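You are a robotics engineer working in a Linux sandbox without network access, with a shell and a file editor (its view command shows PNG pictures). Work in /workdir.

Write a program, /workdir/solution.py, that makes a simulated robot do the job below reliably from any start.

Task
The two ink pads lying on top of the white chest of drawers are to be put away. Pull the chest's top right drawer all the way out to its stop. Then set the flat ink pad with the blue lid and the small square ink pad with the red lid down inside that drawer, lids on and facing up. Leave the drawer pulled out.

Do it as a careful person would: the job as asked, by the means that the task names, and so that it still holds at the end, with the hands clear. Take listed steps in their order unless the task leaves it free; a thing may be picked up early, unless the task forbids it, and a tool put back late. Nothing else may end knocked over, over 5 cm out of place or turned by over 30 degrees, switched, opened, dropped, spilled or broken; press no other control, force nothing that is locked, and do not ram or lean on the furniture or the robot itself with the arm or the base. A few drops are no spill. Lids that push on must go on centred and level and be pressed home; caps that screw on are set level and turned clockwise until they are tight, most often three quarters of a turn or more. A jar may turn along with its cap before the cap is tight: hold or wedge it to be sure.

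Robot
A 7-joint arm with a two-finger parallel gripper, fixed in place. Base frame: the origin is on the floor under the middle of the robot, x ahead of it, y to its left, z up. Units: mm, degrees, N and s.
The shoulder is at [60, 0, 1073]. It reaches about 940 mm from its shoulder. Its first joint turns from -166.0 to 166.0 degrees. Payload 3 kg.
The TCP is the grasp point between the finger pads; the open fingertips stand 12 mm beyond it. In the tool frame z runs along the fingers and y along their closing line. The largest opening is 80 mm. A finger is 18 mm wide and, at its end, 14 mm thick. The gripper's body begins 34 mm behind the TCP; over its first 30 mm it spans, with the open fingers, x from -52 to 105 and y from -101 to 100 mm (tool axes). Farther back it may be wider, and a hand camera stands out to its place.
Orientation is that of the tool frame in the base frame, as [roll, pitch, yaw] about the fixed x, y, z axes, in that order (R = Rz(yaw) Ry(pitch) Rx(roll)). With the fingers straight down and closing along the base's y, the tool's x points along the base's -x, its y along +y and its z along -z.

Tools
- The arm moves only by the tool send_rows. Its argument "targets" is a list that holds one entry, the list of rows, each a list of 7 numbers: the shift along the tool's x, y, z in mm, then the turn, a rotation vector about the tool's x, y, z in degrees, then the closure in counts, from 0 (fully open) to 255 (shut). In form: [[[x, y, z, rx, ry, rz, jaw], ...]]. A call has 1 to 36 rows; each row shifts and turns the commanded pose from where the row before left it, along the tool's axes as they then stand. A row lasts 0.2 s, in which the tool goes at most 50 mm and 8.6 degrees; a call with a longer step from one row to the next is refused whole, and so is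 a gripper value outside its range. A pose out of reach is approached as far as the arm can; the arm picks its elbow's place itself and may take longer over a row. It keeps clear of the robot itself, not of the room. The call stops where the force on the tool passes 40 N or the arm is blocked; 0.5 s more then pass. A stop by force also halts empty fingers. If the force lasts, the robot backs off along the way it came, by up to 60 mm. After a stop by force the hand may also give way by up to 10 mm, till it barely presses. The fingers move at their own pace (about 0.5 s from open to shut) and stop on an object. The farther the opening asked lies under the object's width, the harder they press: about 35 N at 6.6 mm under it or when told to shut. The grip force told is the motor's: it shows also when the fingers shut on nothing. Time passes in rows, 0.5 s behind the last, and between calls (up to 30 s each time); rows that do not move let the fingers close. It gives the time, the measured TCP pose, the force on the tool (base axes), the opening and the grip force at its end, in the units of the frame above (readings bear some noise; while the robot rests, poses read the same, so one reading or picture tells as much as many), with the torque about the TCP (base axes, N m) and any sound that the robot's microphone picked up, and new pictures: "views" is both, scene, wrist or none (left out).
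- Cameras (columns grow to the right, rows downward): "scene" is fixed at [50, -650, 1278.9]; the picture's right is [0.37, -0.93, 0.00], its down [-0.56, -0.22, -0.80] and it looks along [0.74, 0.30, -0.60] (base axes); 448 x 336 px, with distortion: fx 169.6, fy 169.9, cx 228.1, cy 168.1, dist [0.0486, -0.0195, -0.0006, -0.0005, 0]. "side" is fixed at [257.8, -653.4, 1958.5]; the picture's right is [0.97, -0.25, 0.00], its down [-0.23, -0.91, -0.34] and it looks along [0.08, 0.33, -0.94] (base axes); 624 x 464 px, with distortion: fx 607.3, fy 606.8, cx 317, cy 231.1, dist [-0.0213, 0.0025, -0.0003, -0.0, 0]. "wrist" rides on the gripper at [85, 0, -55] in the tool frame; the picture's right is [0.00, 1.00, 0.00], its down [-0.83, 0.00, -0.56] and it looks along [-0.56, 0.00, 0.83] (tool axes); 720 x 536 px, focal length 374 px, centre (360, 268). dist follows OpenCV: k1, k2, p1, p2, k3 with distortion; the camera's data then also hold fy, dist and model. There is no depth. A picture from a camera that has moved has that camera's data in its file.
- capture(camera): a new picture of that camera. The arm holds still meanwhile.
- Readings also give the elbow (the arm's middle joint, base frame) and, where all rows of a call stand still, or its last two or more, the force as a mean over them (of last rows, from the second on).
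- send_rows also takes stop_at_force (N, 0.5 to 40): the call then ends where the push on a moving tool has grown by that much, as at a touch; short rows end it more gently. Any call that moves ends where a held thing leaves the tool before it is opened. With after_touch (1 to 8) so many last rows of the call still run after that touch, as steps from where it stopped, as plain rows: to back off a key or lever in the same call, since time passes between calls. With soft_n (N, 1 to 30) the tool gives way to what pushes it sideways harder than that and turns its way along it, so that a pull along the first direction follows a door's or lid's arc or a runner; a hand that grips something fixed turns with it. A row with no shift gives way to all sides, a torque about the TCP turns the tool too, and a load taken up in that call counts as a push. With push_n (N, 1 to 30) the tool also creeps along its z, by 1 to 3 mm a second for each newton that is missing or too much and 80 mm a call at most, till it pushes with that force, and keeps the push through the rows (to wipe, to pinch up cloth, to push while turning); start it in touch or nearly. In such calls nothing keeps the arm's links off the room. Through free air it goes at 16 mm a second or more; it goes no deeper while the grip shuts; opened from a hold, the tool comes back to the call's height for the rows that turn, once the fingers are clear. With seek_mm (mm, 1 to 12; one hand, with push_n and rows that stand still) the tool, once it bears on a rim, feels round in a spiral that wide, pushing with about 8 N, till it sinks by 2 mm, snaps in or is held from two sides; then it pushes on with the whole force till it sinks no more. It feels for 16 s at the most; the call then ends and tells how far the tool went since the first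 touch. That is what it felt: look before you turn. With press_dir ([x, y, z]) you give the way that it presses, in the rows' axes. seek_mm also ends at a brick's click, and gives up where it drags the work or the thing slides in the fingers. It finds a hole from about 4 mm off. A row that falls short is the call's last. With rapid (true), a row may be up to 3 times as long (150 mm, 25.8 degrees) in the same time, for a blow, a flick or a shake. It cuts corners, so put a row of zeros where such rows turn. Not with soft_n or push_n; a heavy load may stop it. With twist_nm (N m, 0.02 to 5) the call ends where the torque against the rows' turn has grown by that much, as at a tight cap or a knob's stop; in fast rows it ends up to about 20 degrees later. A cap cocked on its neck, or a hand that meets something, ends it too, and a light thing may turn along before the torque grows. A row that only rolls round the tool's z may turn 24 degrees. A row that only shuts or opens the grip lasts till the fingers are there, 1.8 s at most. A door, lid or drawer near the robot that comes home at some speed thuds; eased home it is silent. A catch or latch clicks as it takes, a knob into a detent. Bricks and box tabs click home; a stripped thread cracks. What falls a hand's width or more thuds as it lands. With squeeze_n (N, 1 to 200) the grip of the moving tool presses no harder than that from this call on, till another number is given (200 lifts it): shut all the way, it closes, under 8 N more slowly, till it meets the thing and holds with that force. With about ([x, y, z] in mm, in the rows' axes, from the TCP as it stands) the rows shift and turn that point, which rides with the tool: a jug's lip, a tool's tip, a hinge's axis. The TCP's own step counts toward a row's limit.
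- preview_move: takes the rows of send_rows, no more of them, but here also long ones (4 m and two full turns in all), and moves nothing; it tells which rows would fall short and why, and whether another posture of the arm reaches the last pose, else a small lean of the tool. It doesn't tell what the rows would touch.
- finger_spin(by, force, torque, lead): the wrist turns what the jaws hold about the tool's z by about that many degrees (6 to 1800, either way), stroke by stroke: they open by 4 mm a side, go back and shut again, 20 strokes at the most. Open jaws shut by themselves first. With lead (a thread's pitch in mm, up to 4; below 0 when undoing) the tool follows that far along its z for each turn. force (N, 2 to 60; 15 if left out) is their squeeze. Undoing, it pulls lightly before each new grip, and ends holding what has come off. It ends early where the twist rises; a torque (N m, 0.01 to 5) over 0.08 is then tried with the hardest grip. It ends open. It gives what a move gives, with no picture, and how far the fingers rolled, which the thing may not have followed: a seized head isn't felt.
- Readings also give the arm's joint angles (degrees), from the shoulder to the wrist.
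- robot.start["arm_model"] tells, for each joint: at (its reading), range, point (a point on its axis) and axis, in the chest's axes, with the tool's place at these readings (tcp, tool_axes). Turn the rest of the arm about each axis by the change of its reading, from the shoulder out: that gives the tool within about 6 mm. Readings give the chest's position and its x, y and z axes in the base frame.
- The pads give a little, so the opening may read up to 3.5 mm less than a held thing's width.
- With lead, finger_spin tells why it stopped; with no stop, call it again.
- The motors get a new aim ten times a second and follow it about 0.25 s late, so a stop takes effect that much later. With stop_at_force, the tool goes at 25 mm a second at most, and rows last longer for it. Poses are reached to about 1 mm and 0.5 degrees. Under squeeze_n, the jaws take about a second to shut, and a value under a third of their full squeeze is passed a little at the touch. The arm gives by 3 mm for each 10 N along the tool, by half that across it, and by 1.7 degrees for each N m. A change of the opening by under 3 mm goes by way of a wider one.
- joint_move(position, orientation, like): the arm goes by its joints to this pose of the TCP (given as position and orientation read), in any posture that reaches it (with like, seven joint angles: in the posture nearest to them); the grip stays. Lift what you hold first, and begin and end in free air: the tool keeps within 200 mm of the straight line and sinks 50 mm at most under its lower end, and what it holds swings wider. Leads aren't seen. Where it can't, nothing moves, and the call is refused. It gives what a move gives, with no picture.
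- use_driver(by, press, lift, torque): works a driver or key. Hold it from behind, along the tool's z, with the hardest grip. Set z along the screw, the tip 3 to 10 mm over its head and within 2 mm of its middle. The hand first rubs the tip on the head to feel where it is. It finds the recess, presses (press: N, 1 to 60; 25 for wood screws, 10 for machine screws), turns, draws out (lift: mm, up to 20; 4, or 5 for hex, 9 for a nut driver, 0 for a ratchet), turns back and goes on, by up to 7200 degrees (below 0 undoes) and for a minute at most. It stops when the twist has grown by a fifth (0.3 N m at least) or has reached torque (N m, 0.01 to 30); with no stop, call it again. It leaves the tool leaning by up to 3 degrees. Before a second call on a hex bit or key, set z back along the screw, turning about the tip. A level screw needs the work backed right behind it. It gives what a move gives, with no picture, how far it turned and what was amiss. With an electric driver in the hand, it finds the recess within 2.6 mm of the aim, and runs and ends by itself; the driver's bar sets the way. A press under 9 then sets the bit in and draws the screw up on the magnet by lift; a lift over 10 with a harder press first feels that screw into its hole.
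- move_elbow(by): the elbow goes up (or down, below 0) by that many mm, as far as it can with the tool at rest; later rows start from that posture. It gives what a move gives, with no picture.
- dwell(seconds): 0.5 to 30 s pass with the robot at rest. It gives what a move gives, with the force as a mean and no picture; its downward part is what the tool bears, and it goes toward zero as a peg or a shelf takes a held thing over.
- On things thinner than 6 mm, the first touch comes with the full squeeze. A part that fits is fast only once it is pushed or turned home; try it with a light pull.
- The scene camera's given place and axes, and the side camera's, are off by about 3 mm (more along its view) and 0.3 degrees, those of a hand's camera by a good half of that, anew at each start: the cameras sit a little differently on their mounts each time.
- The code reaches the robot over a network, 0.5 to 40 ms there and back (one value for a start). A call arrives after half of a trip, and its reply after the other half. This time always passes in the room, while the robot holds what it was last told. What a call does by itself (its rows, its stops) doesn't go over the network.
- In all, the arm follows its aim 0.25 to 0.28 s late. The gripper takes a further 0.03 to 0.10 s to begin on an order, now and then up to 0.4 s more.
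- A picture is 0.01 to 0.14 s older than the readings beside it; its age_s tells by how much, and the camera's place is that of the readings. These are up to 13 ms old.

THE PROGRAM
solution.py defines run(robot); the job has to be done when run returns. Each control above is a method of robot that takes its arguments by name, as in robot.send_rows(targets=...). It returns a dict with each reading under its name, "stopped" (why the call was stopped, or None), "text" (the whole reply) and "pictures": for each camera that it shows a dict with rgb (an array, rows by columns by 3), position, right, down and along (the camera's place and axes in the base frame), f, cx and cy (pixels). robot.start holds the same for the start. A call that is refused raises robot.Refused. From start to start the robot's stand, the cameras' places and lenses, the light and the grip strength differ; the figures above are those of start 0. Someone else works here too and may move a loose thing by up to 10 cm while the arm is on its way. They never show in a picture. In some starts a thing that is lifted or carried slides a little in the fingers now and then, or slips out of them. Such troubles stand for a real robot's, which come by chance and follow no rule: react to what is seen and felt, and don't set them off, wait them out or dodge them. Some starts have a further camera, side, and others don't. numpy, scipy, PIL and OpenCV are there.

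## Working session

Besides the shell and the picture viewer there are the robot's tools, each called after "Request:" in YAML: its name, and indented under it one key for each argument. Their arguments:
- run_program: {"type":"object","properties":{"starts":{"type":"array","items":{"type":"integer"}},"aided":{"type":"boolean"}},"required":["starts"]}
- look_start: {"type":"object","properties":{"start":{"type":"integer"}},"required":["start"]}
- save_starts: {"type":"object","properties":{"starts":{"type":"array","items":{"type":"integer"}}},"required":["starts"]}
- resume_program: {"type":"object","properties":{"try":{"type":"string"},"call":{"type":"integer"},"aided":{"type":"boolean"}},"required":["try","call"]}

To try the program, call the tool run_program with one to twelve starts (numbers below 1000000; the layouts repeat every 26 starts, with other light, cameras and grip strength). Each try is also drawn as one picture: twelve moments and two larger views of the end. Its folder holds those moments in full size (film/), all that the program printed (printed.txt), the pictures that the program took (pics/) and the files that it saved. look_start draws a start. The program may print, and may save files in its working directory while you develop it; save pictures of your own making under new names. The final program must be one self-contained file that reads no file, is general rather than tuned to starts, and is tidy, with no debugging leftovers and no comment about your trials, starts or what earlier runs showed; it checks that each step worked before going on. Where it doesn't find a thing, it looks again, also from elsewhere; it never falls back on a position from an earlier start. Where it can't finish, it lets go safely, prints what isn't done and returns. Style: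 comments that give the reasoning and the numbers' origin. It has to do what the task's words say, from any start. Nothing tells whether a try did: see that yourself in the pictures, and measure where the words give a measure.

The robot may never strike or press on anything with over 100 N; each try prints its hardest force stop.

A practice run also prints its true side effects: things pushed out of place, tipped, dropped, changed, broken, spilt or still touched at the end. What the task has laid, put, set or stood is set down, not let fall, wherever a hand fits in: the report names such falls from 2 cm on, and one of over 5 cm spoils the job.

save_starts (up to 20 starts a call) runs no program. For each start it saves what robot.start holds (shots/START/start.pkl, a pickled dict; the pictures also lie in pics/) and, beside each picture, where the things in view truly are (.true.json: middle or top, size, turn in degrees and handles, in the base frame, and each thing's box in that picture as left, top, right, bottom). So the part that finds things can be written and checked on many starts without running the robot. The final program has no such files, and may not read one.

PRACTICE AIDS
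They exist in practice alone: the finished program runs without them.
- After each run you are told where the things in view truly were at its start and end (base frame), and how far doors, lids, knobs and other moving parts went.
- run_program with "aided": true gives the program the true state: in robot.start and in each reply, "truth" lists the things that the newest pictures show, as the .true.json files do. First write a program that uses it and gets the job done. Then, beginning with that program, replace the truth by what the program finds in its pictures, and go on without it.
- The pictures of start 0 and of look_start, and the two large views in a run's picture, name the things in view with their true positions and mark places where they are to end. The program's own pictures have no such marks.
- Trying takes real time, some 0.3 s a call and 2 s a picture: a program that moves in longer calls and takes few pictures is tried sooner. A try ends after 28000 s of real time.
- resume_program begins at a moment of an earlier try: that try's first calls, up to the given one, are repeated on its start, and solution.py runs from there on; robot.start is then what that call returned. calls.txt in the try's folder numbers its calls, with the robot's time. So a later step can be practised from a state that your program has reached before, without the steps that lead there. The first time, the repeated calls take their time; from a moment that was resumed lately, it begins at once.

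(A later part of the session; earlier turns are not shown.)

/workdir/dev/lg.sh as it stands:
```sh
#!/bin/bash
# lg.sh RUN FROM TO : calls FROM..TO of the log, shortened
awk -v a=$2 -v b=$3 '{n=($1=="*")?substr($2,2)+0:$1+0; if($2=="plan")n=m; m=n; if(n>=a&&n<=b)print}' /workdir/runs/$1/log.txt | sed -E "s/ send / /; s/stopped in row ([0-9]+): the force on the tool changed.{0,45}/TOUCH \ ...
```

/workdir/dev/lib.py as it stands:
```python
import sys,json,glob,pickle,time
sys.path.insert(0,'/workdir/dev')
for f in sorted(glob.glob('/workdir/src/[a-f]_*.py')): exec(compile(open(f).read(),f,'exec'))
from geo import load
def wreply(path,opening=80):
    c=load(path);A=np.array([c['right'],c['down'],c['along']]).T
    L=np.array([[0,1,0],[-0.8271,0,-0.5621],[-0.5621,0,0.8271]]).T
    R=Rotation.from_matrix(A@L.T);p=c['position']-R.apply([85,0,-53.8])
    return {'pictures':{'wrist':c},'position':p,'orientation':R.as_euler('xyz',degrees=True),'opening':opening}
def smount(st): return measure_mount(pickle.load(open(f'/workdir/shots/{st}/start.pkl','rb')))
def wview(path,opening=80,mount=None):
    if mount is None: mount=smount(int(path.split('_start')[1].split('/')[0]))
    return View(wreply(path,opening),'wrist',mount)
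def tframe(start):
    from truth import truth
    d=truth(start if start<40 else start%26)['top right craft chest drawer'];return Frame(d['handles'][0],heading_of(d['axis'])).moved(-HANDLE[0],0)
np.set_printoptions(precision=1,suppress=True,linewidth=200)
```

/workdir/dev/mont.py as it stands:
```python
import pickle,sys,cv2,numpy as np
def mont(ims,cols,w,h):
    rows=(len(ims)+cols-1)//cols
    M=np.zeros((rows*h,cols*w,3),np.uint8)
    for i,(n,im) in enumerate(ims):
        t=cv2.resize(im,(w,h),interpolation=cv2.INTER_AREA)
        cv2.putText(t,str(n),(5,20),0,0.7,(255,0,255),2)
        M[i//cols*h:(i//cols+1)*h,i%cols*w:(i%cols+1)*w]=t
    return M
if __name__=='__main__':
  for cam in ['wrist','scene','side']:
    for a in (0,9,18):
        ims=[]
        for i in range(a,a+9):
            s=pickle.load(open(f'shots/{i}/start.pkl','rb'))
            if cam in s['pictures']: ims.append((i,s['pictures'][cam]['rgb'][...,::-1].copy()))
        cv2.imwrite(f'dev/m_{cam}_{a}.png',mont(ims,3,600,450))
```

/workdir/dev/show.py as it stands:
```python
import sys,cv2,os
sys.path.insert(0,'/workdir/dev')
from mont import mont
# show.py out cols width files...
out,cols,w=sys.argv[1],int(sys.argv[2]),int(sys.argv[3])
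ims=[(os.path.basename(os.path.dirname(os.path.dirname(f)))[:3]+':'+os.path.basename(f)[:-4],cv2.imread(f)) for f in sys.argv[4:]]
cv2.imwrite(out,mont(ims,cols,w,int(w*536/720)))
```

Request:
run_program:
  starts: [15,16,17,18,19,20,21,22,23,24,25,33]
  aided: true

```text
start 15: the program ran to its end; ended at 217 s after 128 calls; force stops 0; side effects: none; picture: runs/015_start15/film.png
truly, at the start (base frame, mm): top right craft chest drawer middle [680.0, 561.0, 735.0], slid to 0.0 (shut 0.0, open 343.0); blue ink pad middle [341.0, 752.0, 867.0], turned -45.0 degrees; red ink cube middle [530.0, 559.0, 867.0], turned -45.0 degrees; blue ink pad lid middle [341.0, 752.0, 874.0], turned -45.0 degrees
truly, at the end (base frame, mm): top right craft chest drawer middle [437.0, 318.0, 735.0], slid to 343.0 (shut 0.0, open 343.0); blue ink pad middle [349.0, 330.0, 707.0], turned 45.0 degrees; top right craft chest drawer inside top [477.0, 359.0, 699.0], turned -45.0 degrees; red ink cube middle [422.0, 270.0, 707.0], turned -45.0 degrees; red ink cube lid middle [422.0, 270.0, 713.0], turned -45.0 degrees; blue ink pad lid middle [349.0, 330.0, 713.0], turned 45.0 degrees; orange ink pad lid middle [509.0, 305.0, 713.0], turned -48.0 degrees; pink ink pad lid middle [423.0, 392.0, 713.0], turned -42.0 degrees; kitchen scale tare button middle [690.0, 423.0, 879.0], slid to -0.0 (shut 0.0, open 2.0); orange ink pad middle [509.0, 305.0, 707.0], turned -48.0 degrees; pink ink pad middle [423.0, 392.0, 707.0], turned -42.0 degrees; purple ink pad lid middle [580.0, 376.0, 713.0], turned -42.0 degrees; brown ink pad lid middle [493.0, 462.0, 713.0], turned -45.0 degrees; purple ink pad middle [580.0, 376.0, 707.0], turned -42.0 degrees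; brown ink pad middle [493.0, 462.0, 707.0], turned -45.0 degrees; kitchen scale middle [707.0, 523.0, 869.0], turned -42.0 degrees
truly, parts that move: top right craft chest drawer slides from 0 (shut) to 343 (open) mm: 0 at the start, 0 to 343 on the way, 343 at the end; kitchen scale tare button slides from 0 (shut) to 2 (open) mm: -0 at the start, -0 to -0 on the way, -0 at the end; second right craft chest drawer slides from 0 (shut) to 343 (open) mm: 0 at the start, 0 to 0 on the way, 0 at the end; stamp press lid turns from 0 (shut) to 178 (open) degrees: -0 at the start, -0 to -0 on the way, -0 at the end; top left craft chest drawer slides from 0 (shut) to 343 (open) mm: 0 at the start, 0 to 0 on the way, 0 at the end; third right craft chest drawer slides from 0 (shut) to 343 (open) mm: 0 at the start, 0 to 0 on the way, 0 at the end; second left craft chest drawer slides from 0 (shut) to 343 (open) mm: 0 at the start, 0 to 0 on the way, 0 at the end
Both ink pads lie in the drawer, and the drawer is out at its stop.

start 16: the program ran to its end; ended at 202 s after 110 calls; force stops 0; side effects: none; picture: runs/015_start16/film.png
truly, at the start (base frame, mm): top right craft chest drawer middle [490.0, -680.0, 735.0], slid to 0.0 (shut 0.0, open 343.0); blue ink pad middle [681.0, -341.0, 867.0], turned -135.0 degrees; red ink cube middle [488.0, -530.0, 867.0], turned -135.0 degrees; red ink cube lid middle [488.0, -530.0, 874.0], turned -135.0 degrees; blue ink pad lid middle [681.0, -341.0, 874.0], turned -135.0 degrees; bundle of envelopes middle [629.0, -516.0, 867.0], turned -131.0 degrees
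truly, at the end (base frame, mm): top right craft chest drawer middle [248.0, -437.0, 735.0], slid to 343.0 (shut 0.0, open 343.0); blue ink pad middle [259.0, -348.0, 707.0], turned -45.0 degrees; top right craft chest drawer inside top [288.0, -477.0, 699.0], turned -135.0 degrees; red ink cube middle [196.0, -422.0, 707.0], turned -135.0 degrees; red ink cube lid middle [196.0, -422.0, 713.0], turned -135.0 degrees; blue ink pad lid middle [259.0, -348.0, 713.0], turned -45.0 degrees; orange ink pad lid middle [235.0, -509.0, 713.0], turned -138.0 degrees; pink ink pad lid middle [321.0, -423.0, 713.0], turned -132.0 degrees; kitchen scale tare button middle [352.0, -690.0, 879.0], slid to -0.0 (shut 0.0, open 2.0); orange ink pad middle [235.0, -509.0, 707.0], turned -138.0 degrees; pink ink pad middle [321.0, -423.0, 707.0], turned -132.0 degrees; purple ink pad lid middle [306.0, -580.0, 713.0], turned -132.0 degrees; brown ink pad lid middle [392.0, -493.0, 713.0], turned -135.0 degrees; purple ink pad middle [306.0, -580.0, 707.0], turned -132.0 degrees; brown ink pad middle [392.0, -493.0, 707.0], turned -135.0 degrees; kitchen scale middle [453.0, -707.0, 869.0], turned -132.0 degrees
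truly, parts that move: top right craft chest drawer slides from 0 (shut) to 343 (open) mm: 0 at the start, 0 to 343 on the way, 343 at the end; kitchen scale tare button slides from 0 (shut) to 2 (open) mm: -0 at the start, -0 to -0 on the way, -0 at the end; second right craft chest drawer slides from 0 (shut) to 343 (open) mm: 0 at the start, 0 to 0 on the way, 0 at the end; stamp press lid turns from 0 (shut) to 178 (open) degrees: -0 at the start, -0 to -0 on the way, -0 at the end; top left craft chest drawer slides from 0 (shut) to 343 (open) mm: 0 at the start, 0 to 0 on the way, 0 at the end; third right craft chest drawer slides from 0 (shut) to 343 (open) mm: 0 at the start, 0 to 0 on the way, 0 at the end; second left craft chest drawer slides from 0 (shut) to 343 (open) mm: 0 at the start, 0 to 0 on the way, 0 at the end
Both ink pads lie in the drawer, and the drawer is out at its stop.

start 17: the program ran to its end; ended at 235 s after 137 calls; force stops 0; side effects: none; picture: runs/015_start17/film.png
truly, at the start (base frame, mm): top right craft chest drawer middle [715.0, 596.0, 735.0], slid to 0.0 (shut 0.0, open 343.0); red ink cube middle [566.0, 594.0, 867.0], turned -45.0 degrees; kitchen scale tare button middle [726.0, 458.0, 879.0], slid to -0.0 (shut 0.0, open 2.0); red ink cube lid middle [566.0, 594.0, 874.0], turned -45.0 degrees
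truly, at the end (base frame, mm): top right craft chest drawer middle [472.0, 354.0, 735.0], slid to 343.0 (shut 0.0, open 343.0); blue ink pad middle [386.0, 367.0, 707.0], turned 45.0 degrees; top right craft chest drawer inside top [513.0, 394.0, 699.0], turned -45.0 degrees; red ink cube middle [467.0, 312.0, 707.0], turned -46.0 degrees; red ink cube lid middle [467.0, 312.0, 713.0], turned -46.0 degrees; blue ink pad lid middle [386.0, 367.0, 713.0], turned 45.0 degrees; orange ink pad lid middle [544.0, 341.0, 713.0], turned -48.0 degrees; pink ink pad lid middle [458.0, 427.0, 713.0], turned -42.0 degrees; kitchen scale tare button middle [726.0, 458.0, 879.0], slid to -0.0 (shut 0.0, open 2.0); orange ink pad middle [544.0, 341.0, 707.0], turned -48.0 degrees; pink ink pad middle [458.0, 427.0, 707.0], turned -42.0 degrees; purple ink pad lid middle [615.0, 411.0, 713.0], turned -42.0 degrees; brown ink pad lid middle [529.0, 498.0, 713.0], turned -45.0 degrees; purple ink pad middle [615.0, 411.0, 707.0], turned -42.0 degrees; brown ink pad middle [529.0, 498.0, 707.0], turned -45.0 degrees; kitchen scale middle [742.0, 559.0, 869.0], turned -42.0 degrees
truly, parts that move: top right craft chest drawer slides from 0 (shut) to 343 (open) mm: 0 at the start, 0 to 343 on the way, 343 at the end; kitchen scale tare button slides from 0 (shut) to 2 (open) mm: -0 at the start, -0 to -0 on the way, -0 at the end; second right craft chest drawer slides from 0 (shut) to 343 (open) mm: 0 at the start, 0 to 0 on the way, 0 at the end; stamp press lid turns from 0 (shut) to 178 (open) degrees: -0 at the start, -0 to -0 on the way, -0 at the end; top left craft chest drawer slides from 0 (shut) to 343 (open) mm: 0 at the start, 0 to 0 on the way, 0 at the end; third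 right craft chest drawer slides from 0 (shut) to 343 (open) mm: 0 at the start, 0 to 0 on the way, 0 at the end; second left craft chest drawer slides from 0 (shut) to 343 (open) mm: 0 at the start, 0 to 0 on the way, 0 at the end
Both ink pads lie in the drawer, and the drawer is out at its stop.

start 18: the program ran to its end; ended at 204 s after 111 calls; force stops 0; side effects: none; picture: runs/015_start18/film.png
truly, at the start (base frame, mm): top right craft chest drawer middle [827.0, -84.0, 735.0], slid to 0.0 (shut 0.0, open 343.0); blue ink pad middle [723.0, 290.0, 867.0], turned -90.0 degrees; blue ink pad lid middle [723.0, 290.0, 874.0], turned -90.0 degrees
truly, at the end (base frame, mm): top right craft chest drawer middle [484.0, -84.0, 735.0], slid to 343.0 (shut 0.0, open 343.0); blue ink pad middle [716.0, 146.0, 876.0], turned -54.0 degrees; top right craft chest drawer inside top [541.0, -84.0, 699.0], turned -90.0 degrees; red ink cube lid middle [438.0, -110.0, 713.0], turned -90.0 degrees; orange ink pad lid middle [526.0, -144.0, 713.0], turned -93.0 degrees; pink ink pad lid middle [526.0, -22.0, 713.0], turned -87.0 degrees; kitchen scale tare button middle [737.0, -190.0, 879.0], slid to -0.0 (shut 0.0, open 2.0); orange ink pad middle [526.0, -144.0, 707.0], turned -93.0 degrees; pink ink pad middle [526.0, -22.0, 707.0], turned -87.0 degrees; purple ink pad lid middle [626.0, -144.0, 713.0], turned -87.0 degrees; brown ink pad lid middle [626.0, -22.0, 713.0], turned -90.0 degrees; purple ink pad middle [626.0, -144.0, 707.0], turned -87.0 degrees; brown ink pad middle [626.0, -22.0, 707.0], turned -90.0 degrees; blue ink pad lid middle [715.0, 146.0, 882.0], turned -54.0 degrees; kitchen scale middle [820.0, -130.0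, 869.0], turned -87.0 degrees; bundle of envelopes middle [810.0, 130.0, 867.0], turned -86.0 degrees
truly, parts that move: top right craft chest drawer slides from 0 (shut) to 343 (open) mm: 0 at the start, 0 to 343 on the way, 343 at the end; kitchen scale tare button slides from 0 (shut) to 2 (open) mm: -0 at the start, -0 to -0 on the way, -0 at the end; second right craft chest drawer slides from 0 (shut) to 343 (open) mm: 0 at the start, 0 to 0 on the way, 0 at the end; stamp press lid turns from 0 (shut) to 178 (open) degrees: -0 at the start, -0 to -0 on the way, -0 at the end; top left craft chest drawer slides from 0 (shut) to 343 (open) mm: 0 at the start, 0 to 0 on the way, 0 at the end; third right craft chest drawer slides from 0 (shut) to 343 (open) mm: 0 at the start, 0 to 0 on the way, 0 at the end; second left craft chest drawer slides from 0 (shut) to 343 (open) mm: 0 at the start, 0 to 0 on the way, 0 at the end
Trying again: a move was stopped: stopped in row 11: the held thing left the tool; the commanded pose is now the measured one.
Trying again: the blue ink pad is no longer where it was.
Going on without it: the blue ink pad was not found lying lid up.
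Giving up: there is no free place for the blue ink pad in the drawer.
Not done: putting the blue ink pad away.

start 19: the program ran to its end; ended at 219 s after 127 calls; force stops 0; side effects: none; picture: runs/015_start19/film.png
truly, at the start (base frame, mm): top right craft chest drawer middle [679.0, 561.0, 735.0], slid to 0.0 (shut 0.0, open 343.0); blue ink pad middle [341.0, 752.0, 867.0], turned -45.0 degrees; red ink cube middle [530.0, 559.0, 867.0], turned -45.0 degrees; blue ink pad lid middle [341.0, 752.0, 874.0], turned -45.0 degrees
truly, at the end (base frame, mm): top right craft chest drawer middle [437.0, 318.0, 735.0], slid to 343.0 (shut 0.0, open 343.0); blue ink pad middle [350.0, 331.0, 707.0], turned 45.0 degrees; top right craft chest drawer inside top [477.0, 359.0, 699.0], turned -45.0 degrees; red ink cube lid middle [432.0, 281.0, 713.0], turned -45.0 degrees; blue ink pad lid middle [350.0, 331.0, 713.0], turned 45.0 degrees; orange ink pad lid middle [509.0, 306.0, 713.0], turned -48.0 degrees; pink ink pad lid middle [423.0, 392.0, 713.0], turned -42.0 degrees; kitchen scale tare button middle [690.0, 423.0, 879.0], slid to -0.0 (shut 0.0, open 2.0); orange ink pad middle [509.0, 306.0, 707.0], turned -48.0 degrees; pink ink pad middle [423.0, 392.0, 707.0], turned -42.0 degrees; purple ink pad lid middle [580.0, 376.0, 713.0], turned -42.0 degrees; brown ink pad lid middle [493.0, 463.0, 713.0], turned -45.0 degrees; purple ink pad middle [580.0, 376.0, 707.0], turned -42.0 degrees; brown ink pad middle [493.0, 463.0, 707.0], turned -45.0 degrees; kitchen scale middle [707.0, 524.0, 869.0], turned -42.0 degrees; bundle of envelopes middle [516.0, 700.0, 867.0], turned -41.0 degrees
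truly, parts that move: top right craft chest drawer slides from 0 (shut) to 343 (open) mm: 0 at the start, 0 to 343 on the way, 343 at the end; kitchen scale tare button slides from 0 (shut) to 2 (open) mm: -0 at the start, -0 to -0 on the way, -0 at the end; second right craft chest drawer slides from 0 (shut) to 343 (open) mm: 0 at the start, 0 to 0 on the way, 0 at the end; stamp press lid turns from 0 (shut) to 178 (open) degrees: -0 at the start, -0 to -0 on the way, -0 at the end; top left craft chest drawer slides from 0 (shut) to 343 (open) mm: 0 at the start, 0 to 0 on the way, 0 at the end; third right craft chest drawer slides from 0 (shut) to 343 (open) mm: 0 at the start, 0 to 0 on the way, 0 at the end; second left craft chest drawer slides from 0 (shut) to 343 (open) mm: 0 at the start, 0 to 0 on the way, 0 at the end
Both ink pads lie in the drawer, and the drawer is out at its stop.

start 20: the program ran to its end; ended at 205 s after 115 calls; force stops 0; side effects: none; picture: runs/015_start20/film.png
truly, at the start (base frame, mm): top right craft chest drawer middle [490.0, -680.0, 735.0], slid to 0.0 (shut 0.0, open 343.0); blue ink pad middle [681.0, -341.0, 867.0], turned -135.0 degrees; red ink cube middle [488.0, -530.0, 867.0], turned -135.0 degrees; kitchen scale tare button middle [352.0, -690.0, 879.0], slid to -0.0 (shut 0.0, open 2.0); red ink cube lid middle [488.0, -530.0, 874.0], turned -135.0 degrees; kitchen scale middle [453.0, -707.0, 869.0], turned -132.0 degrees; bundle of envelopes middle [629.0, -516.0, 867.0], turned -131.0 degrees
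truly, at the end (base frame, mm): top right craft chest drawer middle [248.0, -437.0, 735.0], slid to 343.0 (shut 0.0, open 343.0); blue ink pad middle [262.0, -347.0, 707.0], turned -45.0 degrees; top right craft chest drawer inside top [288.0, -477.0, 699.0], turned -135.0 degrees; red ink cube middle [210.0, -429.0, 707.0], turned -135.0 degrees; red ink cube lid middle [210.0, -429.0, 713.0], turned -135.0 degrees; blue ink pad lid middle [262.0, -347.0, 713.0], turned -45.0 degrees; pink ink pad lid middle [321.0, -423.0, 713.0], turned -132.0 degrees; orange ink pad lid middle [235.0, -509.0, 713.0], turned -138.0 degrees; kitchen scale tare button middle [352.0, -690.0, 879.0], slid to -0.0 (shut 0.0, open 2.0); pink ink pad middle [321.0, -423.0, 707.0], turned -132.0 degrees; orange ink pad middle [235.0, -509.0, 707.0], turned -138.0 degrees; brown ink pad lid middle [392.0, -493.0, 713.0], turned -135.0 degrees; purple ink pad lid middle [305.0, -580.0, 713.0], turned -132.0 degrees; brown ink pad middle [392.0, -493.0, 707.0], turned -135.0 degrees; purple ink pad middle [305.0, -580.0, 707.0], turned -132.0 degrees; kitchen scale middle [453.0, -707.0, 869.0], turned -132.0 degrees
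truly, parts that move: top right craft chest drawer slides from 0 (shut) to 343 (open) mm: 0 at the start, 0 to 343 on the way, 343 at the end; kitchen scale tare button slides from 0 (shut) to 2 (open) mm: -0 at the start, -0 to -0 on the way, -0 at the end; second right craft chest drawer slides from 0 (shut) to 343 (open) mm: 0 at the start, 0 to 0 on the way, 0 at the end; stamp press lid turns from 0 (shut) to 178 (open) degrees: -0 at the start, -0 to -0 on the way, -0 at the end; top left craft chest drawer slides from 0 (shut) to 343 (open) mm: 0 at the start, 0 to 0 on the way, 0 at the end; third right craft chest drawer slides from 0 (shut) to 343 (open) mm: 0 at the start, 0 to 0 on the way, 0 at the end; second left craft chest drawer slides from 0 (shut) to 343 (open) mm: 0 at the start, 0 to 0 on the way, 0 at the end
Both ink pads lie in the drawer, and the drawer is out at its stop.

start 21: the program ran to its end; ended at 221 s after 128 calls; force stops 0; side effects: none; picture: runs/015_start21/film.png
truly, at the start (base frame, mm): top right craft chest drawer middle [715.0, 596.0, 735.0], slid to 0.0 (shut 0.0, open 343.0); blue ink pad middle [376.0, 787.0, 867.0], turned -45.0 degrees; red ink cube middle [566.0, 594.0, 867.0], turned -45.0 degrees
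truly, at the end (base frame, mm): top right craft chest drawer middle [472.0, 354.0, 735.0], slid to 343.0 (shut 0.0, open 343.0); blue ink pad middle [384.0, 368.0, 707.0], turned 45.0 degrees; top right craft chest drawer inside top [513.0, 394.0, 699.0], turned -45.0 degrees; red ink cube middle [465.0, 315.0, 707.0], turned -45.0 degrees; red ink cube lid middle [465.0, 315.0, 713.0], turned -45.0 degrees; blue ink pad lid middle [384.0, 368.0, 713.0], turned 45.0 degrees; pink ink pad lid middle [458.0, 427.0, 713.0], turned -42.0 degrees; orange ink pad lid middle [544.0, 341.0, 713.0], turned -48.0 degrees; kitchen scale tare button middle [726.0, 458.0, 879.0], slid to -0.0 (shut 0.0, open 2.0); pink ink pad middle [458.0, 427.0, 707.0], turned -42.0 degrees; orange ink pad middle [544.0, 341.0, 707.0], turned -48.0 degrees; brown ink pad lid middle [529.0, 498.0, 713.0], turned -45.0 degrees; purple ink pad lid middle [615.0, 411.0, 713.0], turned -42.0 degrees; brown ink pad middle [529.0, 498.0, 707.0], turned -45.0 degrees; purple ink pad middle [615.0, 411.0, 707.0], turned -42.0 degrees; kitchen scale middle [742.0, 559.0, 869.0], turned -42.0 degrees
truly, parts that move: top right craft chest drawer slides from 0 (shut) to 343 (open) mm: 0 at the start, 0 to 343 on the way, 343 at the end; kitchen scale tare button slides from 0 (shut) to 2 (open) mm: -0 at the start, -0 to -0 on the way, -0 at the end; second right craft chest drawer slides from 0 (shut) to 343 (open) mm: 0 at the start, 0 to 0 on the way, 0 at the end; stamp press lid turns from 0 (shut) to 178 (open) degrees: -0 at the start, -0 to -0 on the way, -0 at the end; top left craft chest drawer slides from 0 (shut) to 343 (open) mm: 0 at the start, 0 to 0 on the way, 0 at the end; third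 right craft chest drawer slides from 0 (shut) to 343 (open) mm: 0 at the start, 0 to 0 on the way, 0 at the end; second left craft chest drawer slides from 0 (shut) to 343 (open) mm: 0 at the start, 0 to 0 on the way, 0 at the end
Both ink pads lie in the drawer, and the drawer is out at its stop.

start 22: the program ran to its end; ended at 205 s after 115 calls; force stops 0; side effects: none; picture: runs/015_start22/film.png
truly, at the start (base frame, mm): top right craft chest drawer middle [827.0, -84.0, 735.0], slid to 0.0 (shut 0.0, open 343.0); blue ink pad middle [722.0, 290.0, 867.0], turned -90.0 degrees; red ink cube middle [720.0, 20.0, 867.0], turned -90.0 degrees; kitchen scale tare button middle [737.0, -189.0, 879.0], slid to -0.0 (shut 0.0, open 2.0); gift box lid middle [575.0, -460.0, 816.0], turned -84.0 degrees; red ink cube lid middle [720.0, 20.0, 874.0], turned -90.0 degrees; gift box middle [575.0, -460.0, 800.0], turned -84.0 degrees; kitchen scale middle [820.0, -130.0, 869.0], turned -87.0 degrees
truly, at the end (base frame, mm): top right craft chest drawer middle [484.0, -84.0, 735.0], slid to 343.0 (shut 0.0, open 343.0); blue ink pad middle [430.0, -13.0, 707.0], turned 0.0 degrees; top right craft chest drawer inside top [541.0, -84.0, 699.0], turned -90.0 degrees; red ink cube middle [451.0, -113.0, 707.0], turned -92.0 degrees; red ink cube lid middle [451.0, -113.0, 713.0], turned -92.0 degrees; blue ink pad lid middle [430.0, -13.0, 713.0], turned 0.0 degrees; orange ink pad lid middle [526.0, -144.0, 713.0], turned -93.0 degrees; pink ink pad lid middle [526.0, -22.0, 713.0], turned -87.0 degrees; kitchen scale tare button middle [737.0, -189.0, 879.0], slid to -0.0 (shut 0.0, open 2.0); orange ink pad middle [526.0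, -144.0, 707.0], turned -93.0 degrees; pink ink pad middle [526.0, -22.0, 707.0], turned -87.0 degrees; purple ink pad lid middle [626.0, -144.0, 713.0], turned -87.0 degrees; brown ink pad lid middle [626.0, -22.0, 713.0], turned -90.0 degrees; purple ink pad middle [626.0, -144.0, 707.0], turned -87.0 degrees; brown ink pad middle [626.0, -22.0, 707.0], turned -90.0 degrees; kitchen scale middle [820.0, -130.0, 869.0], turned -87.0 degrees
truly, parts that move: top right craft chest drawer slides from 0 (shut) to 343 (open) mm: 0 at the start, 0 to 343 on the way, 343 at the end; kitchen scale tare button slides from 0 (shut) to 2 (open) mm: -0 at the start, -0 to -0 on the way, -0 at the end; second right craft chest drawer slides from 0 (shut) to 343 (open) mm: 0 at the start, 0 to 0 on the way, 0 at the end; stamp press lid turns from 0 (shut) to 178 (open) degrees: -0 at the start, -0 to -0 on the way, -0 at the end; top left craft chest drawer slides from 0 (shut) to 343 (open) mm: 0 at the start, 0 to 0 on the way, 0 at the end; third right craft chest drawer slides from 0 (shut) to 343 (open) mm: 0 at the start, 0 to 0 on the way, 0 at the end; second left craft chest drawer slides from 0 (shut) to 343 (open) mm: 0 at the start, 0 to 0 on the way, 0 at the end
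Both ink pads lie in the drawer, and the drawer is out at its stop.

start 23: the program ran to its end; ended at 259 s after 151 calls; force stops 0; side effects: none; picture: runs/015_start23/film.png
truly, at the start (base frame, mm): top right craft chest drawer middle [680.0, 561.0, 735.0], slid to 0.0 (shut 0.0, open 343.0); blue ink pad middle [341.0, 752.0, 867.0], turned -45.0 degrees; red ink cube middle [530.0, 559.0, 867.0], turned -45.0 degrees
truly, at the end (base frame, mm): top right craft chest drawer middle [437.0, 318.0, 735.0], slid to 343.0 (shut 0.0, open 343.0); blue ink pad middle [349.0, 333.0, 707.0], turned 44.0 degrees; top right craft chest drawer inside top [477.0, 359.0, 699.0], turned -45.0 degrees; red ink cube lid middle [430.0, 284.0, 713.0], turned 46.0 degrees; blue ink pad lid middle [349.0, 333.0, 713.0], turned 44.0 degrees; orange ink pad lid middle [509.0, 305.0, 713.0], turned -48.0 degrees; pink ink pad lid middle [423.0, 392.0, 713.0], turned -42.0 degrees; kitchen scale tare button middle [690.0, 423.0, 879.0], slid to -0.0 (shut 0.0, open 2.0); orange ink pad middle [509.0, 305.0, 707.0], turned -48.0 degrees; pink ink pad middle [423.0, 392.0, 707.0], turned -42.0 degrees; purple ink pad lid middle [580.0, 376.0, 713.0], turned -42.0 degrees; brown ink pad lid middle [494.0, 462.0, 713.0], turned -45.0 degrees; purple ink pad middle [580.0, 376.0, 707.0], turned -42.0 degrees; brown ink pad middle [494.0, 462.0, 707.0], turned -45.0 degrees; kitchen scale middle [707.0, 523.0, 869.0], turned -42.0 degrees; bundle of envelopes middle [516.0, 700.0, 867.0], turned -41.0 degrees
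truly, parts that move: top right craft chest drawer slides from 0 (shut) to 343 (open) mm: 0 at the start, 0 to 343 on the way, 343 at the end; kitchen scale tare button slides from 0 (shut) to 2 (open) mm: -0 at the start, -0 to -0 on the way, -0 at the end; second right craft chest drawer slides from 0 (shut) to 343 (open) mm: 0 at the start, 0 to 0 on the way, 0 at the end; stamp press lid turns from 0 (shut) to 178 (open) degrees: -0 at the start, -0 to -0 on the way, -0 at the end; top left craft chest drawer slides from 0 (shut) to 343 (open) mm: 0 at the start, 0 to 0 on the way, 0 at the end; third right craft chest drawer slides from 0 (shut) to 343 (open) mm: 0 at the start, 0 to 0 on the way, 0 at the end; second left craft chest drawer slides from 0 (shut) to 343 (open) mm: 0 at the start, 0 to 0 on the way, 0 at the end
Trying again: a move was stopped: stopped in row 2: the held thing left the tool; the commanded pose is now the measured one.
Trying again: a move was stopped: stopped in row 5: the held thing left the tool; the commanded pose is now the measured one.
Both ink pads lie in the drawer, and the drawer is out at its stop.

start 24: the program ran to its end; ended at 219 s after 122 calls; force stops 0; side effects: none; picture: runs/015_start24/film.png
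truly, at the start (base frame, mm): top right craft chest drawer middle [715.0, 596.0, 735.0], slid to 0.0 (shut 0.0, open 343.0); blue ink pad middle [376.0, 787.0, 867.0], turned -45.0 degrees; red ink cube middle [566.0, 594.0, 867.0], turned -45.0 degrees; red ink cube lid middle [566.0, 594.0, 874.0], turned -45.0 degrees; blue ink pad lid middle [376.0, 787.0, 874.0], turned -45.0 degrees; bundle of envelopes middle [552.0, 735.0, 867.0], turned -41.0 degrees; kitchen scale tare button middle [726.0, 458.0, 879.0], slid to -0.0 (shut 0.0, open 2.0)
truly, at the end (base frame, mm): top right craft chest drawer middle [472.0, 354.0, 735.0], slid to 343.0 (shut 0.0, open 343.0); blue ink pad middle [385.0, 364.0, 707.0], turned 45.0 degrees; top right craft chest drawer inside top [513.0, 394.0, 699.0], turned -45.0 degrees; red ink cube middle [470.0, 316.0, 707.0], turned -45.0 degrees; red ink cube lid middle [470.0, 316.0, 713.0], turned -45.0 degrees; blue ink pad lid middle [385.0, 364.0, 713.0], turned 45.0 degrees; orange ink pad lid middle [544.0, 341.0, 713.0], turned -48.0 degrees; pink ink pad lid middle [458.0, 427.0, 713.0], turned -42.0 degrees; kitchen scale tare button middle [726.0, 458.0, 879.0], slid to -0.0 (shut 0.0, open 2.0); orange ink pad middle [544.0, 341.0, 707.0], turned -48.0 degrees; pink ink pad middle [458.0, 427.0, 707.0], turned -42.0 degrees; purple ink pad lid middle [615.0, 411.0, 713.0], turned -42.0 degrees; brown ink pad lid middle [529.0, 498.0, 713.0], turned -45.0 degrees; purple ink pad middle [615.0, 411.0, 707.0], turned -42.0 degrees; brown ink pad middle [529.0, 498.0, 707.0], turned -45.0 degrees; kitchen scale middle [742.0, 559.0, 869.0], turned -42.0 degrees
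truly, parts that move: top right craft chest drawer slides from 0 (shut) to 343 (open) mm: 0 at the start, 0 to 343 on the way, 343 at the end; kitchen scale tare button slides from 0 (shut) to 2 (open) mm: -0 at the start, -0 to -0 on the way, -0 at the end; second right craft chest drawer slides from 0 (shut) to 343 (open) mm: 0 at the start, 0 to 0 on the way, 0 at the end; stamp press lid turns from 0 (shut) to 178 (open) degrees: -0 at the start, -0 to -0 on the way, -0 at the end; top left craft chest drawer slides from 0 (shut) to 343 (open) mm: 0 at the start, 0 to 0 on the way, 0 at the end; third right craft chest drawer slides from 0 (shut) to 343 (open) mm: 0 at the start, 0 to 0 on the way, 0 at the end; spray bottle trigger turns from 0 (shut) to 20 (open) degrees: -0 at the start, -0 to -0 on the way, -0 at the end; second left craft chest drawer slides from 0 (shut) to 343 (open) mm: 0 at the start, 0 to 0 on the way, 0 at the end
Both ink pads lie in the drawer, and the drawer is out at its stop.

start 25: the program ran to its end; ended at 222 s after 129 calls; force stops 0; side effects: none; picture: runs/015_start25/film.png
truly, at the start (base frame, mm): top right craft chest drawer middle [750.0, 561.0, 735.0], slid to 0.0 (shut 0.0, open 343.0); blue ink pad middle [412.0, 752.0, 867.0], turned -45.0 degrees; gift box lid middle [838.0, 117.0, 816.0], turned -39.0 degrees
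truly, at the end (base frame, mm): top right craft chest drawer middle [508.0, 318.0, 735.0], slid to 343.0 (shut 0.0, open 343.0); blue ink pad middle [422.0, 329.0, 707.0], turned 45.0 degrees; top right craft chest drawer inside top [548.0, 359.0, 699.0], turned -45.0 degrees; red ink cube lid middle [502.0, 278.0, 713.0], turned -44.0 degrees; blue ink pad lid middle [422.0, 329.0, 713.0], turned 45.0 degrees; pink ink pad lid middle [494.0, 392.0, 713.0], turned -42.0 degrees; orange ink pad lid middle [580.0, 305.0, 713.0], turned -48.0 degrees; kitchen scale tare button middle [761.0, 423.0, 879.0], slid to -0.0 (shut 0.0, open 2.0); pink ink pad middle [494.0, 392.0, 707.0], turned -42.0 degrees; orange ink pad middle [580.0, 305.0, 707.0], turned -48.0 degrees; brown ink pad lid middle [564.0, 462.0, 713.0], turned -45.0 degrees; purple ink pad lid middle [651.0, 376.0, 713.0], turned -42.0 degrees; brown ink pad middle [564.0, 462.0, 707.0], turned -45.0 degrees; purple ink pad middle [651.0, 376.0, 707.0], turned -42.0 degrees; kitchen scale middle [778.0, 523.0, 869.0], turned -42.0 degrees; bundle of envelopes middle [587.0, 700.0, 867.0], turned -41.0 degrees
truly, parts that move: top right craft chest drawer slides from 0 (shut) to 343 (open) mm: 0 at the start, 0 to 343 on the way, 343 at the end; kitchen scale tare button slides from 0 (shut) to 2 (open) mm: -0 at the start, -0 to -0 on the way, -0 at the end; second right craft chest drawer slides from 0 (shut) to 343 (open) mm: 0 at the start, 0 to 0 on the way, 0 at the end; stamp press lid turns from 0 (shut) to 178 (open) degrees: -0 at the start, -0 to -0 on the way, -0 at the end; top left craft chest drawer slides from 0 (shut) to 343 (open) mm: 0 at the start, 0 to 0 on the way, 0 at the end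; third right craft chest drawer slides from 0 (shut) to 343 (open) mm: 0 at the start, 0 to 0 on the way, 0 at the end; second left craft chest drawer slides from 0 (shut) to 343 (open) mm: 0 at the start, 0 to 0 on the way, 0 at the end
Both ink pads lie in the drawer, and the drawer is out at its stop.

start 33: the program ran to its end; ended at 256 s after 157 calls; force stops 0; side effects: none; picture: runs/015_start33/film.png
truly, at the start (base frame, mm): top right craft chest drawer middle [609.0, 632.0, 735.0], slid to 0.0 (shut 0.0, open 343.0); blue ink pad middle [270.0, 822.0, 867.0], turned -45.0 degrees; red ink cube middle [459.0, 630.0, 867.0], turned -45.0 degrees
truly, at the end (base frame, mm): top right craft chest drawer middle [366.0, 389.0, 735.0], slid to 343.0 (shut 0.0, open 343.0); blue ink pad middle [279.0, 400.0, 707.0], turned 45.0 degrees; top right craft chest drawer inside top [406.0, 429.0, 699.0], turned -45.0 degrees; red ink cube middle [365.0, 351.0, 707.0], turned -45.0 degrees; red ink cube lid middle [365.0, 351.0, 713.0], turned -45.0 degrees; blue ink pad lid middle [279.0, 400.0, 713.0], turned 45.0 degrees; orange ink pad lid middle [438.0, 376.0, 713.0], turned -48.0 degrees; pink ink pad lid middle [352.0, 463.0, 713.0], turned -42.0 degrees; kitchen scale tare button middle [620.0, 494.0, 879.0], slid to -0.0 (shut 0.0, open 2.0); orange ink pad middle [438.0, 376.0, 707.0], turned -48.0 degrees; pink ink pad middle [352.0, 463.0, 707.0], turned -42.0 degrees; purple ink pad lid middle [509.0, 447.0, 713.0], turned -42.0 degrees; brown ink pad lid middle [423.0, 533.0, 713.0], turned -45.0 degrees; purple ink pad middle [509.0, 447.0, 707.0], turned -42.0 degrees; brown ink pad middle [423.0, 533.0,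 707.0], turned -45.0 degrees; kitchen scale middle [636.0, 594.0, 869.0], turned -42.0 degrees
truly, parts that move: top right craft chest drawer slides from 0 (shut) to 343 (open) mm: 0 at the start, 0 to 343 on the way, 343 at the end; kitchen scale tare button slides from 0 (shut) to 2 (open) mm: -0 at the start, -0 to -0 on the way, -0 at the end; second right craft chest drawer slides from 0 (shut) to 343 (open) mm: 0 at the start, 0 to 0 on the way, 0 at the end; top left craft chest drawer slides from 0 (shut) to 343 (open) mm: 0 at the start, 0 to 0 on the way, 0 at the end; third right craft chest drawer slides from 0 (shut) to 343 (open) mm: 0 at the start, 0 to 0 on the way, 0 at the end; stamp press lid turns from 0 (shut) to 178 (open) degrees: -0 at the start, -0 to -0 on the way, -0 at the end; second left craft chest drawer slides from 0 (shut) to 343 (open) mm: 0 at the start, 0 to 0 on the way, 0 at the end
Trying again: a finger met something beside the blue ink pad.
Both ink pads lie in the drawer, and the drawer is out at its stop.
```

```bash
cd /workdir; python3 dev/rep.py 015; ls runs/015_start18/pics/*.png | xargs -n1 basename | tr '\n' ' '; dev/lg.sh 015_start18 44 62 's/ q\[[^]]*\] e\[[^]]*\]//; s/ \[red.*//'
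```

```text
15: frame [-2.1  0.8] 0.03 sNone s142.5 felt 347.2 s343.8 s343.8 slide@46 b[0.4 0.1] b[0.1 -0.4] Pb[239. -24.]-52.0 s343.8 r[-0.6 2.3] r[-0.7 2. ] Pr[230.  24.]0.0 s343.5 q4max 155 q7 -195 52 q2 -39 64
16: frame [-0.9 -1.1] 0.18 sNone s143.5 felt 345.6 s344.2 s344.5 b[0.2 -0.6] b[0.1 -0.8] Pb[236. -23.]-54.0 s344.2 r[0. 0.] r[0. 0.] Pr[229.  25.]0.0 s344.5 q4max 155 q7 -209 22 q2 -22 51
17: frame [-4.   1.3] 0.04 sNone s143.5 felt 348.5 s344.8 s344.8 slide@49 slide@60 b[-0.2 0.6] b[-0.6 0.1] Pb[238. -24.]-52.0 s345.0 r[0. 0.] r[-1.7 1.9] Pr[220.  24.]0.0 s344.8 q4max 146 q7 -182 14 q2 -12 66
18: frame [-1.8  1.2] 0.04 sNone s143.0 felt 346.3 s343.8 s344.2 b[-0. -0.3] s343.8 s343.8 r[0. 0.] r[0. 0.] Pr[232.  24.]0.0 s343.8 s344.2 q4max 164 q7 -206 68 q2 -37 47
     52 send 12  t97.6 p[ -56.8 -105.3  913.6] stopped in row 11: the held thing left the tool; the commanded pose is now 
     * @58 hover  the blue ink pad is no longer where it was
     * @71 locate  the blue ink pad was not found lying lid up
     * @111 choose_spot  there is no free place for the blue ink pad in the drawer
19: frame [-3.   0.6] -0.29 sNone s142.2 felt 347.4 s344.0 s344.5 slide@47 b[0.7 1.6] b[0.3 1.5] Pb[238. -20.]-56.0 s344.2 r[0. 0.] r[0. 0.] Pr[214.  25.]0.0 s344.2 q4max 155 q7 -196 54 q2 -44 63
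20: frame [-1.2 -1.2] -0.29 sNone s143.5 felt 346.1 s344.2 s344.2 b[0.4 -0.3] b[0.3 -0.8] Pb[237. -24.]-52.0 s344.2 s344.0 r[0. 0.] r[0. 0.] Pr[216.  23.]0.0 s344.5 q4max 156 q7 -209 -1 q2 -16 52
21: frame [-1.5 -0.4] -0.22 sNone s143.0 felt 346.3 s344.5 s344.5 slide@48 b[-0.8 -0. ] b[-1.3 -0.5] Pb[237. -22.]-54.0 s344.2 r[0. 0.] r[0. 0.] Pr[217.  24.]0.0 s343.8 q4max 147 q7 -184 48 q2 -18 64
22: frame [-2.5  1. ] -0.06 sNone s142.5 felt 347.2 s344.8 s344.8 b[1.3 0.7] b[1.1 -0.5] Pb[237. -26.]-50.0 s345.2 r[0. 0.] r[0. 0.] Pr[217.  27.]0.0 s344.8 q4max 164 q7 -205 13 q2 -38 48
23: frame [-1.5 -0.1] -0.07 sNone s143.5 felt 346.5 s344.5 s344.5 slide@47 b[1. 0.4] b[0.6 -0. ] Pb[237. -23.]-54.0 s344.2 r[0. 0.] r[0. 0.] r[0. 0.] Pr[215.  21.]0.0 s344.5 q4max 155 q7 -196 44 q2 -46 64
     61 send 2  t106.6 p[ -49.3 -366.9  914.2] stopped in row 2: the held thing left the tool; the commanded pose is now t
     115 send 5  t198.1 p[-53.9  24.2 912.5] stopped in row 5: the held thing left the tool; the commanded pose is now t
24: frame [-1.7  0.8] 0.18 sNone s142.5 felt 346.1 s344.0 s344.0 slide@48 b[0.4 -0.4] b[0.1 -0.8] Pb[237. -25.]-52.0 s344.2 r[0. 0.] r[0. 0.] Pr[212.  23.]0.0 s344.5 q4max 147 q7 -182 14 q2 -4 66
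25: frame [-1.5 -0.1] 0.02 sNone s142.8 felt 346.0 s344.0 s344.2 slide@48 b[0.4 0.1] b[0.2 -0.3] Pb[235. -20.]-56.0 s344.2 r[0. 0.] r[0. 0.] Pr[216.  24.]0.0 s344.0 q4max 143 q7 -188 10 q2 -23 63
33: frame [-2.2  0.2] 0.31 sNone s144.0 felt 347.4 s343.8 s344.2 slide@52 slide@78 b[-0.4 1. ] b[-0.8 0.4] Pb[240. -26.]-50.0 s343.8 r[0. 0.] r[0. 0.] Pr[213.  25.]0.0 s344.2 q4max 154 q7 -183 84 q2 -22 62
     * @64 pick  a finger met something beside the blue ink pad
000_scene.png 000_side.png 000_wrist.png 002_wrist.png 005_wrist.png 007_wrist.png 011_wrist.png 029_wrist.png 044_wrist.png 046_wrist.png 050_wrist.png 053_wrist.png 063_wrist.png 069_wrist.png 072_wrist.png 075_wrist.png 078_wrist.png 080_wrist.png 083_wrist.png 085_wrist.png 088_wrist.png 090_wrist.png 094_wrist.png 097_wrist.png 105_wrist.png 110_wrist.png 118_wrist.png 129_wrist.png 133_wrist.png 135_wrist.png 44 2 t86.6 p[ -57.6 -369.6 899.7] F[-0.3, -0.5, -0.1] op 79.7 [blue [ -57.9 -375.1 867. ]] [blue lid [ -57.9 -375.1 874. ]]
45 1 t87.4 p[ -56.9 -368.2 898.2] F[0.1, -0.3, 0.3] op 79.7 [blue [ -57.9 -375.1 867. ]] [blue lid [ -57.9 -375.1 874. ]]
46 1 t88.1 p[ -58. -369.2 900. ] F[0.1, -0.4, 0.0] op 79.7 [blue [ -57.9 -375.1 867. ]] [blue lid [ -57.9 -375.1 874. ]]
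47 11 feel3 t91.0 p[ -57. -368.3 872.4] F[-0.5, 0.0, 0.5] op 79.7 TOUCH 11 blue [ -57.9 -375.1 867. ]] [blue lid [ -57.9 -375.1 874. ]]
48 1 t91.7 p[ -57.1 -368.4 873.4] F[0.1, 0.2, 0.5] op 79.7 [blue [ -57.9 -375.1 867. ]] [blue lid [ -57.9 -375.1 874. ]]
49 1 t93.2 p[ -57.4 -368.1 873.2] F[-0.3, -1.2, 0.6] op 67.6 [blue [ -56.9 -375.1 867. ]] [blue lid [ -56.9 -375.1 874. ]]
* @49 pick( blu Lid([ -56.2 -375.1 880. ],90.2,tilt 0.0) 90.2) -> None
50 2 t94.2 p[ -57. -368. 913.6] F[0.4, 0.2, -1.4] op 67.6 [blue [ -56.9 -375.1 908. ]] [blue lid [ -56.9 -375.1 914. ]]
51 1 look t94.9 p[ -57. -368.2 913.5] F[-0.1, -0.1, 0.4] op 67.6 [blue [ -56.9 -375.1 908. ]] [blue lid [ -56.9 -375.1 914. ]]
* @51 slippage( blu) -> [-0. -0.3]
52 12 t97.6 p[ -56.8 -105.3 913.6] F[0.3, -3.6, -0.2] op 0.0 stopped in row 11: the held thing left the tool; the commanded pose is now the measured on [blue [ -50.8 -231.1 876. ]]
* @52 carry( blu [236. -24.]) !! a move was stopped: stopped in row 11: the held thing left the tool; the commanded pose is now the measured one
* @52 let_go() -> None
53 1 t98.3 p[ -56.2 -110.2 929.7] F[0.2, -0.4, -0.6] op 0.0 [blue [ -50.8 -231.1 876. ]]
54 1 t99.5 p[ -56.1 -110.6 930.7] F[0.1, 0.2, -0.7] op 79.4 [blue [ -50.8 -231.1 876. ]]
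55 8 t101.6 p[ -18.4 -103.7 999.1] F[0.1, 0.6, 0.0] op 79.4 [blue [ -50.8 -231.1 876. ]]
56 1 look t102.4 p[ -18.6 -103.2 998.8] F[0.0, -0.3, -0.2] op 79.4 [blue [ -50.8 -231.1 876. ]]
* @56 locate( blu) -> (Lid([ -49.6 -236.1 880. ],129.8,tilt 0.0) )
* plan -> (309.8 ([ -38. -242.]))
57 6 t104.5 p[ -49.3 -236.6 936.3] F[-0.2, -0.3, -0.4] op 79.4 [blue [ -50.8 -231.1 876. ]] [blue lid [ -49.8 -231.1 882. ]]
58 1 look t105.2 p[ -49. -236.7 936.1] F[-0.8, -0.1, -0.1] op 79.4 [blue [ -50.8 -231.1 876. ]]
* @58 hover( blu Lid([ -49.6 -236.1 880. ],129.8,tilt 0.0) [ 0. 0. 12.] ) !! the blue ink pad is no longer where it was
* @58 slide( blu Lid([ -49.6 -236.1 880. ],129.8,tilt 0.0) ([ -38. -242.])) !! the blue ink pad is no longer where it was
* @58 let_go() -> None
59 1 t106.1 p[ -49. -236.7 936.2] F[-0.2, 0.0, 0.2] op 79.4 [blue [ -50.8 -231.1 876. ]]
60 5 t107.7 p[ -9. -227. 1000.9] F[0.3, 0.0, 0.4] op 79.4 [blue [ -50.8 -231.1 876. ]]
61 1 look t108.4 p[ -9.3 -227.1 1000.7] F[-0.6, -0.6, 0.1] op 79.4 [blue [ -50.8 -231.1 876. ]]
62 27 t114.5 p[ 207.3 1.4 1040.7] F[-1.3, 0.5, 0.3] op 79.4 [blue [ -50.8 -231.1 876. ]]
```

```bash
cd /workdir; python3 dev/show.py dev/v.png 2 700 runs/015_start18/pics/{063,069,072,080}_wrist.png; dev/lg.sh 015_start33 44 80 's/ q\[[^]]*\] e\[[^]]*\]//; s/ \[(blue lid|red).*//' | cut -c1-150; ls runs/015_start33/pics/*.png | xargs -n1 basename | tr '\n' ' '
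```

```text
44 2 t81.2 p[ -59.9 -374.9 940.7] F[-0.4, 0.9, -0.6] op 80.2 [blue [ -58.1 -374. 867. ]]
45 1 look t82.0 p[ -59.8 -374.9 940.9] F[0.7, 0.2, 0.8] op 80.2 [blue [ -58.1 -374. 867. ]]
* @45 hover( blu Lid([ -57.4 -373.5 880. ],90.0,tilt 0.0) [-2.8 -1.7 14.6] ) -> Lid([ -57.9 -374. 880. ],90.2,tilt 0.0)
46 1 t83.2 p[ -59.8 -375.6 941.1] F[-0.8, -0.7, -0.7] op 0.0 [blue [ -58.1 -374. 867. ]]
47 2 t84.1 p[ -60.2 -376.6 904.8] F[-0.7, 1.0, -0.3] op 0.0 [blue [ -58.1 -374. 867. ]]
48 1 t84.9 p[ -61.2 -376. 907.3] F[-0.2, -0.3, 0.6] op 0.0 [blue [ -58.1 -374. 867. ]]
49 7 feel3 t86.6 p[ -62.5 -375.1 894.6] F[-0.4, 0.2, 0.4] op 0.0 TOUCH 6 [blue [ -58.1 -374. 867. ]]
* @49 touch_lid( blu [ -60.7 -375.6 894.6]) -> None
50 7 {'push_n': 5.0} t88.6 p[ -40.1 -360. 894.5] F[-0.5, 1.3, 4.8] op 0.0 [blue [ -38.2 -360. 867. ]]
51 7 {'push_n': 5.0} t90.5 p[ -39.1 -333.7 894.6] F[-0.5, -0.1, 3.4] op 0.0 [blue [ -37.4 -333.8 867. ]]
52 5 {'push_n': 5.0} t92.0 p[ -26.8 -322.2 894.2] F[-0.9, 0.4, 5.1] op 0.0 [blue [ -24.6 -322.6 867. ]]
* @52 slide( blu Lid([ -57.4 -373.5 880. ],90.0,tilt 0.0) ([ -38. -358.] [ -36. -332.] [ -24. -320.])) -> None
53 2 t92.9 p[ -26.6 -320.7 926.5] F[0.7, 0.3, 0.3] op 0.0 [blue [ -23.9 -321.9 867. ]]
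54 1 t94.0 p[ -26. -321.2 926.3] F[0.2, 0.7, 0.2] op 80.1 [blue [ -23.9 -321.9 867. ]]
55 1 t94.8 p[ -26.8 -320.9 929.4] F[0.4, 0.3, 0.1] op 80.1 [blue [ -23.9 -321.9 867. ]]
56 3 t95.9 p[ 11. -303.7 1000. ] F[0.4, -0.3, -0.9] op 80.1 [blue [ -23.9 -321.9 867. ]]
57 1 look t96.6 p[ 10.7 -304. 1000.3] F[-0.2, -0.1, -0.3] op 80.1 [blue [ -23.9 -321.9 867. ]]
* @57 locate( blu) -> (Lid([ -23.3 -321.5 880. ],90.0,tilt 0.0) )
* plan -> (90.0 ())
58 20 t101.4 p[ -22.5 -311.1 924.9] F[-0.1, 0.6, 0.4] op 80.1 [blue [ -23.9 -321.9 867. ]]
59 1 look t102.1 p[ -22.5 -310.9 924.8] F[0.2, 0.8, -0.3] op 80.1 [blue [ -23.9 -321.9 867. ]]
* @59 hover( blu Lid([ -23.3 -321.5 880. ],90.0,tilt 0.0) [0. 8. 0.] ) -> Lid([ -24. -322.6 880. ],90.2,tilt 0.0)
60 1 t103.0 p[ -22.5 -310.9 924.7] F[0.2, 0.2, 0.9] op 80.1 [blue [ -23.9 -321.9 867. ]]
61 2 t103.9 p[ -23.4 -316.1 899.9] F[0.8, -0.1, -0.7] op 80.1 [blue [ -23.9 -321.9 867. ]]
62 1 t104.7 p[ -23.1 -313.8 900. ] F[0.2, 0.3, 0.2] op 80.1 [blue [ -23.9 -321.9 867. ]]
63 1 t105.4 p[ -24.8 -314.7 900.5] F[0.0, 0.0, -0.6] op 80.1 [blue [ -23.9 -321.9 867. ]]
64 11 feel3 t107.3 p[ -24.5 -313.6 886.2] F[-0.7, -0.1, 0.3] op 80.1 TOUCH 7 [blue [ -23.9 -321.9 867. ]]
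* @64 pick( blu Lid([ -23.3 -321.5 880. ],90.0,tilt 0.0) 90.0) !! a finger met something beside the blue ink pad
* @64 let_go() -> None
65 2 t108.2 p[ -24.9 -315.7 928.7] F[-0.9, 1.0, -0.2] op 80.1 [blue [ -23.9 -321.9 867. ]]
66 1 t108.9 p[ -25. -315.6 928.6] F[-0.2, 0.3, -0.4] op 80.1 [blue [ -23.9 -321.9 867. ]]
67 1 t109.7 p[ -24.5 -314.7 930.8] F[0.2, 0.5, -0.3] op 80.1 [blue [ -23.9 -321.9 867. ]]
68 20 t114.3 p[ 10. -303.7 1000. ] F[-0.1, -0.1, 0.1] op 80.1 [blue [ -23.9 -321.9 867. ]]
69 1 look t115.1 p[ 10. -303.7 1000.2] F[-0.3, -0.5, -0.1] op 80.1 [blue [ -23.9 -321.9 867. ]]
* @69 locate( blu) -> (Lid([ -23.3 -321.4 880. ],90.0,tilt 0.0) )
* plan -> (90.0 ([ -24. -280.]))
70 4 t116.8 p[ -26.6 -323.6 938.2] F[0.7, 1.0, 0.3] op 80.1 [blue [ -23.9 -321.9 867. ]]
71 1 t117.5 p[ -30.9 -324.4 937.8] F[-0.6, 0.4, 0.3] op 80.1 [blue [ -23.9 -321.9 867. ]]
72 1 look t118.2 p[ -30.9 -324.7 937.9] F[0.1, 0.3, 0.0] op 80.1 [blue [ -23.9 -321.9 867. ]]
* @72 hover( blu Lid([ -23.3 -321.4 880. ],90.0,tilt 0.0) [-6.8 -3.7 12.8] ) -> Lid([ -23. -321. 880.],90.5,tilt 0.0)
73 1 t119.5 p[ -30.8 -324.7 938. ] F[0.7, -0.7, 0.1] op 0.0 [blue [ -23.9 -321.9 867. ]]
74 2 t120.4 p[ -30.3 -327.7 905.2] F[0.3, -0.5, 1.1] op 0.0 [blue [ -23.9 -321.9 867. ]]
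75 1 t121.1 p[ -30.4 -322.8 903.5] F[0.7, -0.9, 0.6] op 0.0 [blue [ -23.9 -321.9 867. ]]
76 1 t121.9 p[ -29.2 -325.6 904.5] F[0.2, -0.3, 0.0] op 0.0 [blue [ -23.9 -321.9 867. ]]
77 7 feel3 t123.8 p[ -31. -324.9 892.7] F[0.1, -0.7, 1.4] op 0.0 TOUCH 7 [blue [ -24.6 -321.2 867. ]]
* @77 touch_lid( blu [ -29.8 -324.7 892.8]) -> None
78 11 {'push_n': 5.0} t126.5 p[ -30.4 -284.5 892.7] F[-1.2, 1.1, 4.7] op 0.0 [blue [ -24.3 -281.6 867. ]]
* @78 slide( blu Lid([ -23.3 -321.4 880. ],90.0,tilt 0.0) ([ -24. -280.])) -> None
79 2 t127.4 p[ -31.6 -283.2 925.8] F[-0.6, -0.3, -0.4] op 0.0 [blue [ -24.3 -281.6 867. ]]
80 1 t128.6 p[ -32.1 -283.6 926.1] F[-0.3, 0.0, -0.5] op 79.5 [blue [ -24.3 -281.6 867. ]]
000_scene.png 000_side.png 000_wrist.png 002_wrist.png 005_wrist.png 007_wrist.png 009_wrist.png 032_wrist.png 047_wrist.png 049_wrist.png 053_wrist.png 055_wrist.png 070_wrist.png 073_wrist.png 085_wrist.png 088_wrist.png 101_wrist.png 104_wrist.png 113_wrist.png 120_wrist.png 127_wrist.png 141_wrist.png 145_wrist.png 148_wrist.png 151_wrist.png 158_wrist.png 164_wrist.png 171_wrist.png 183_wrist.png 187_wrist.png 
```

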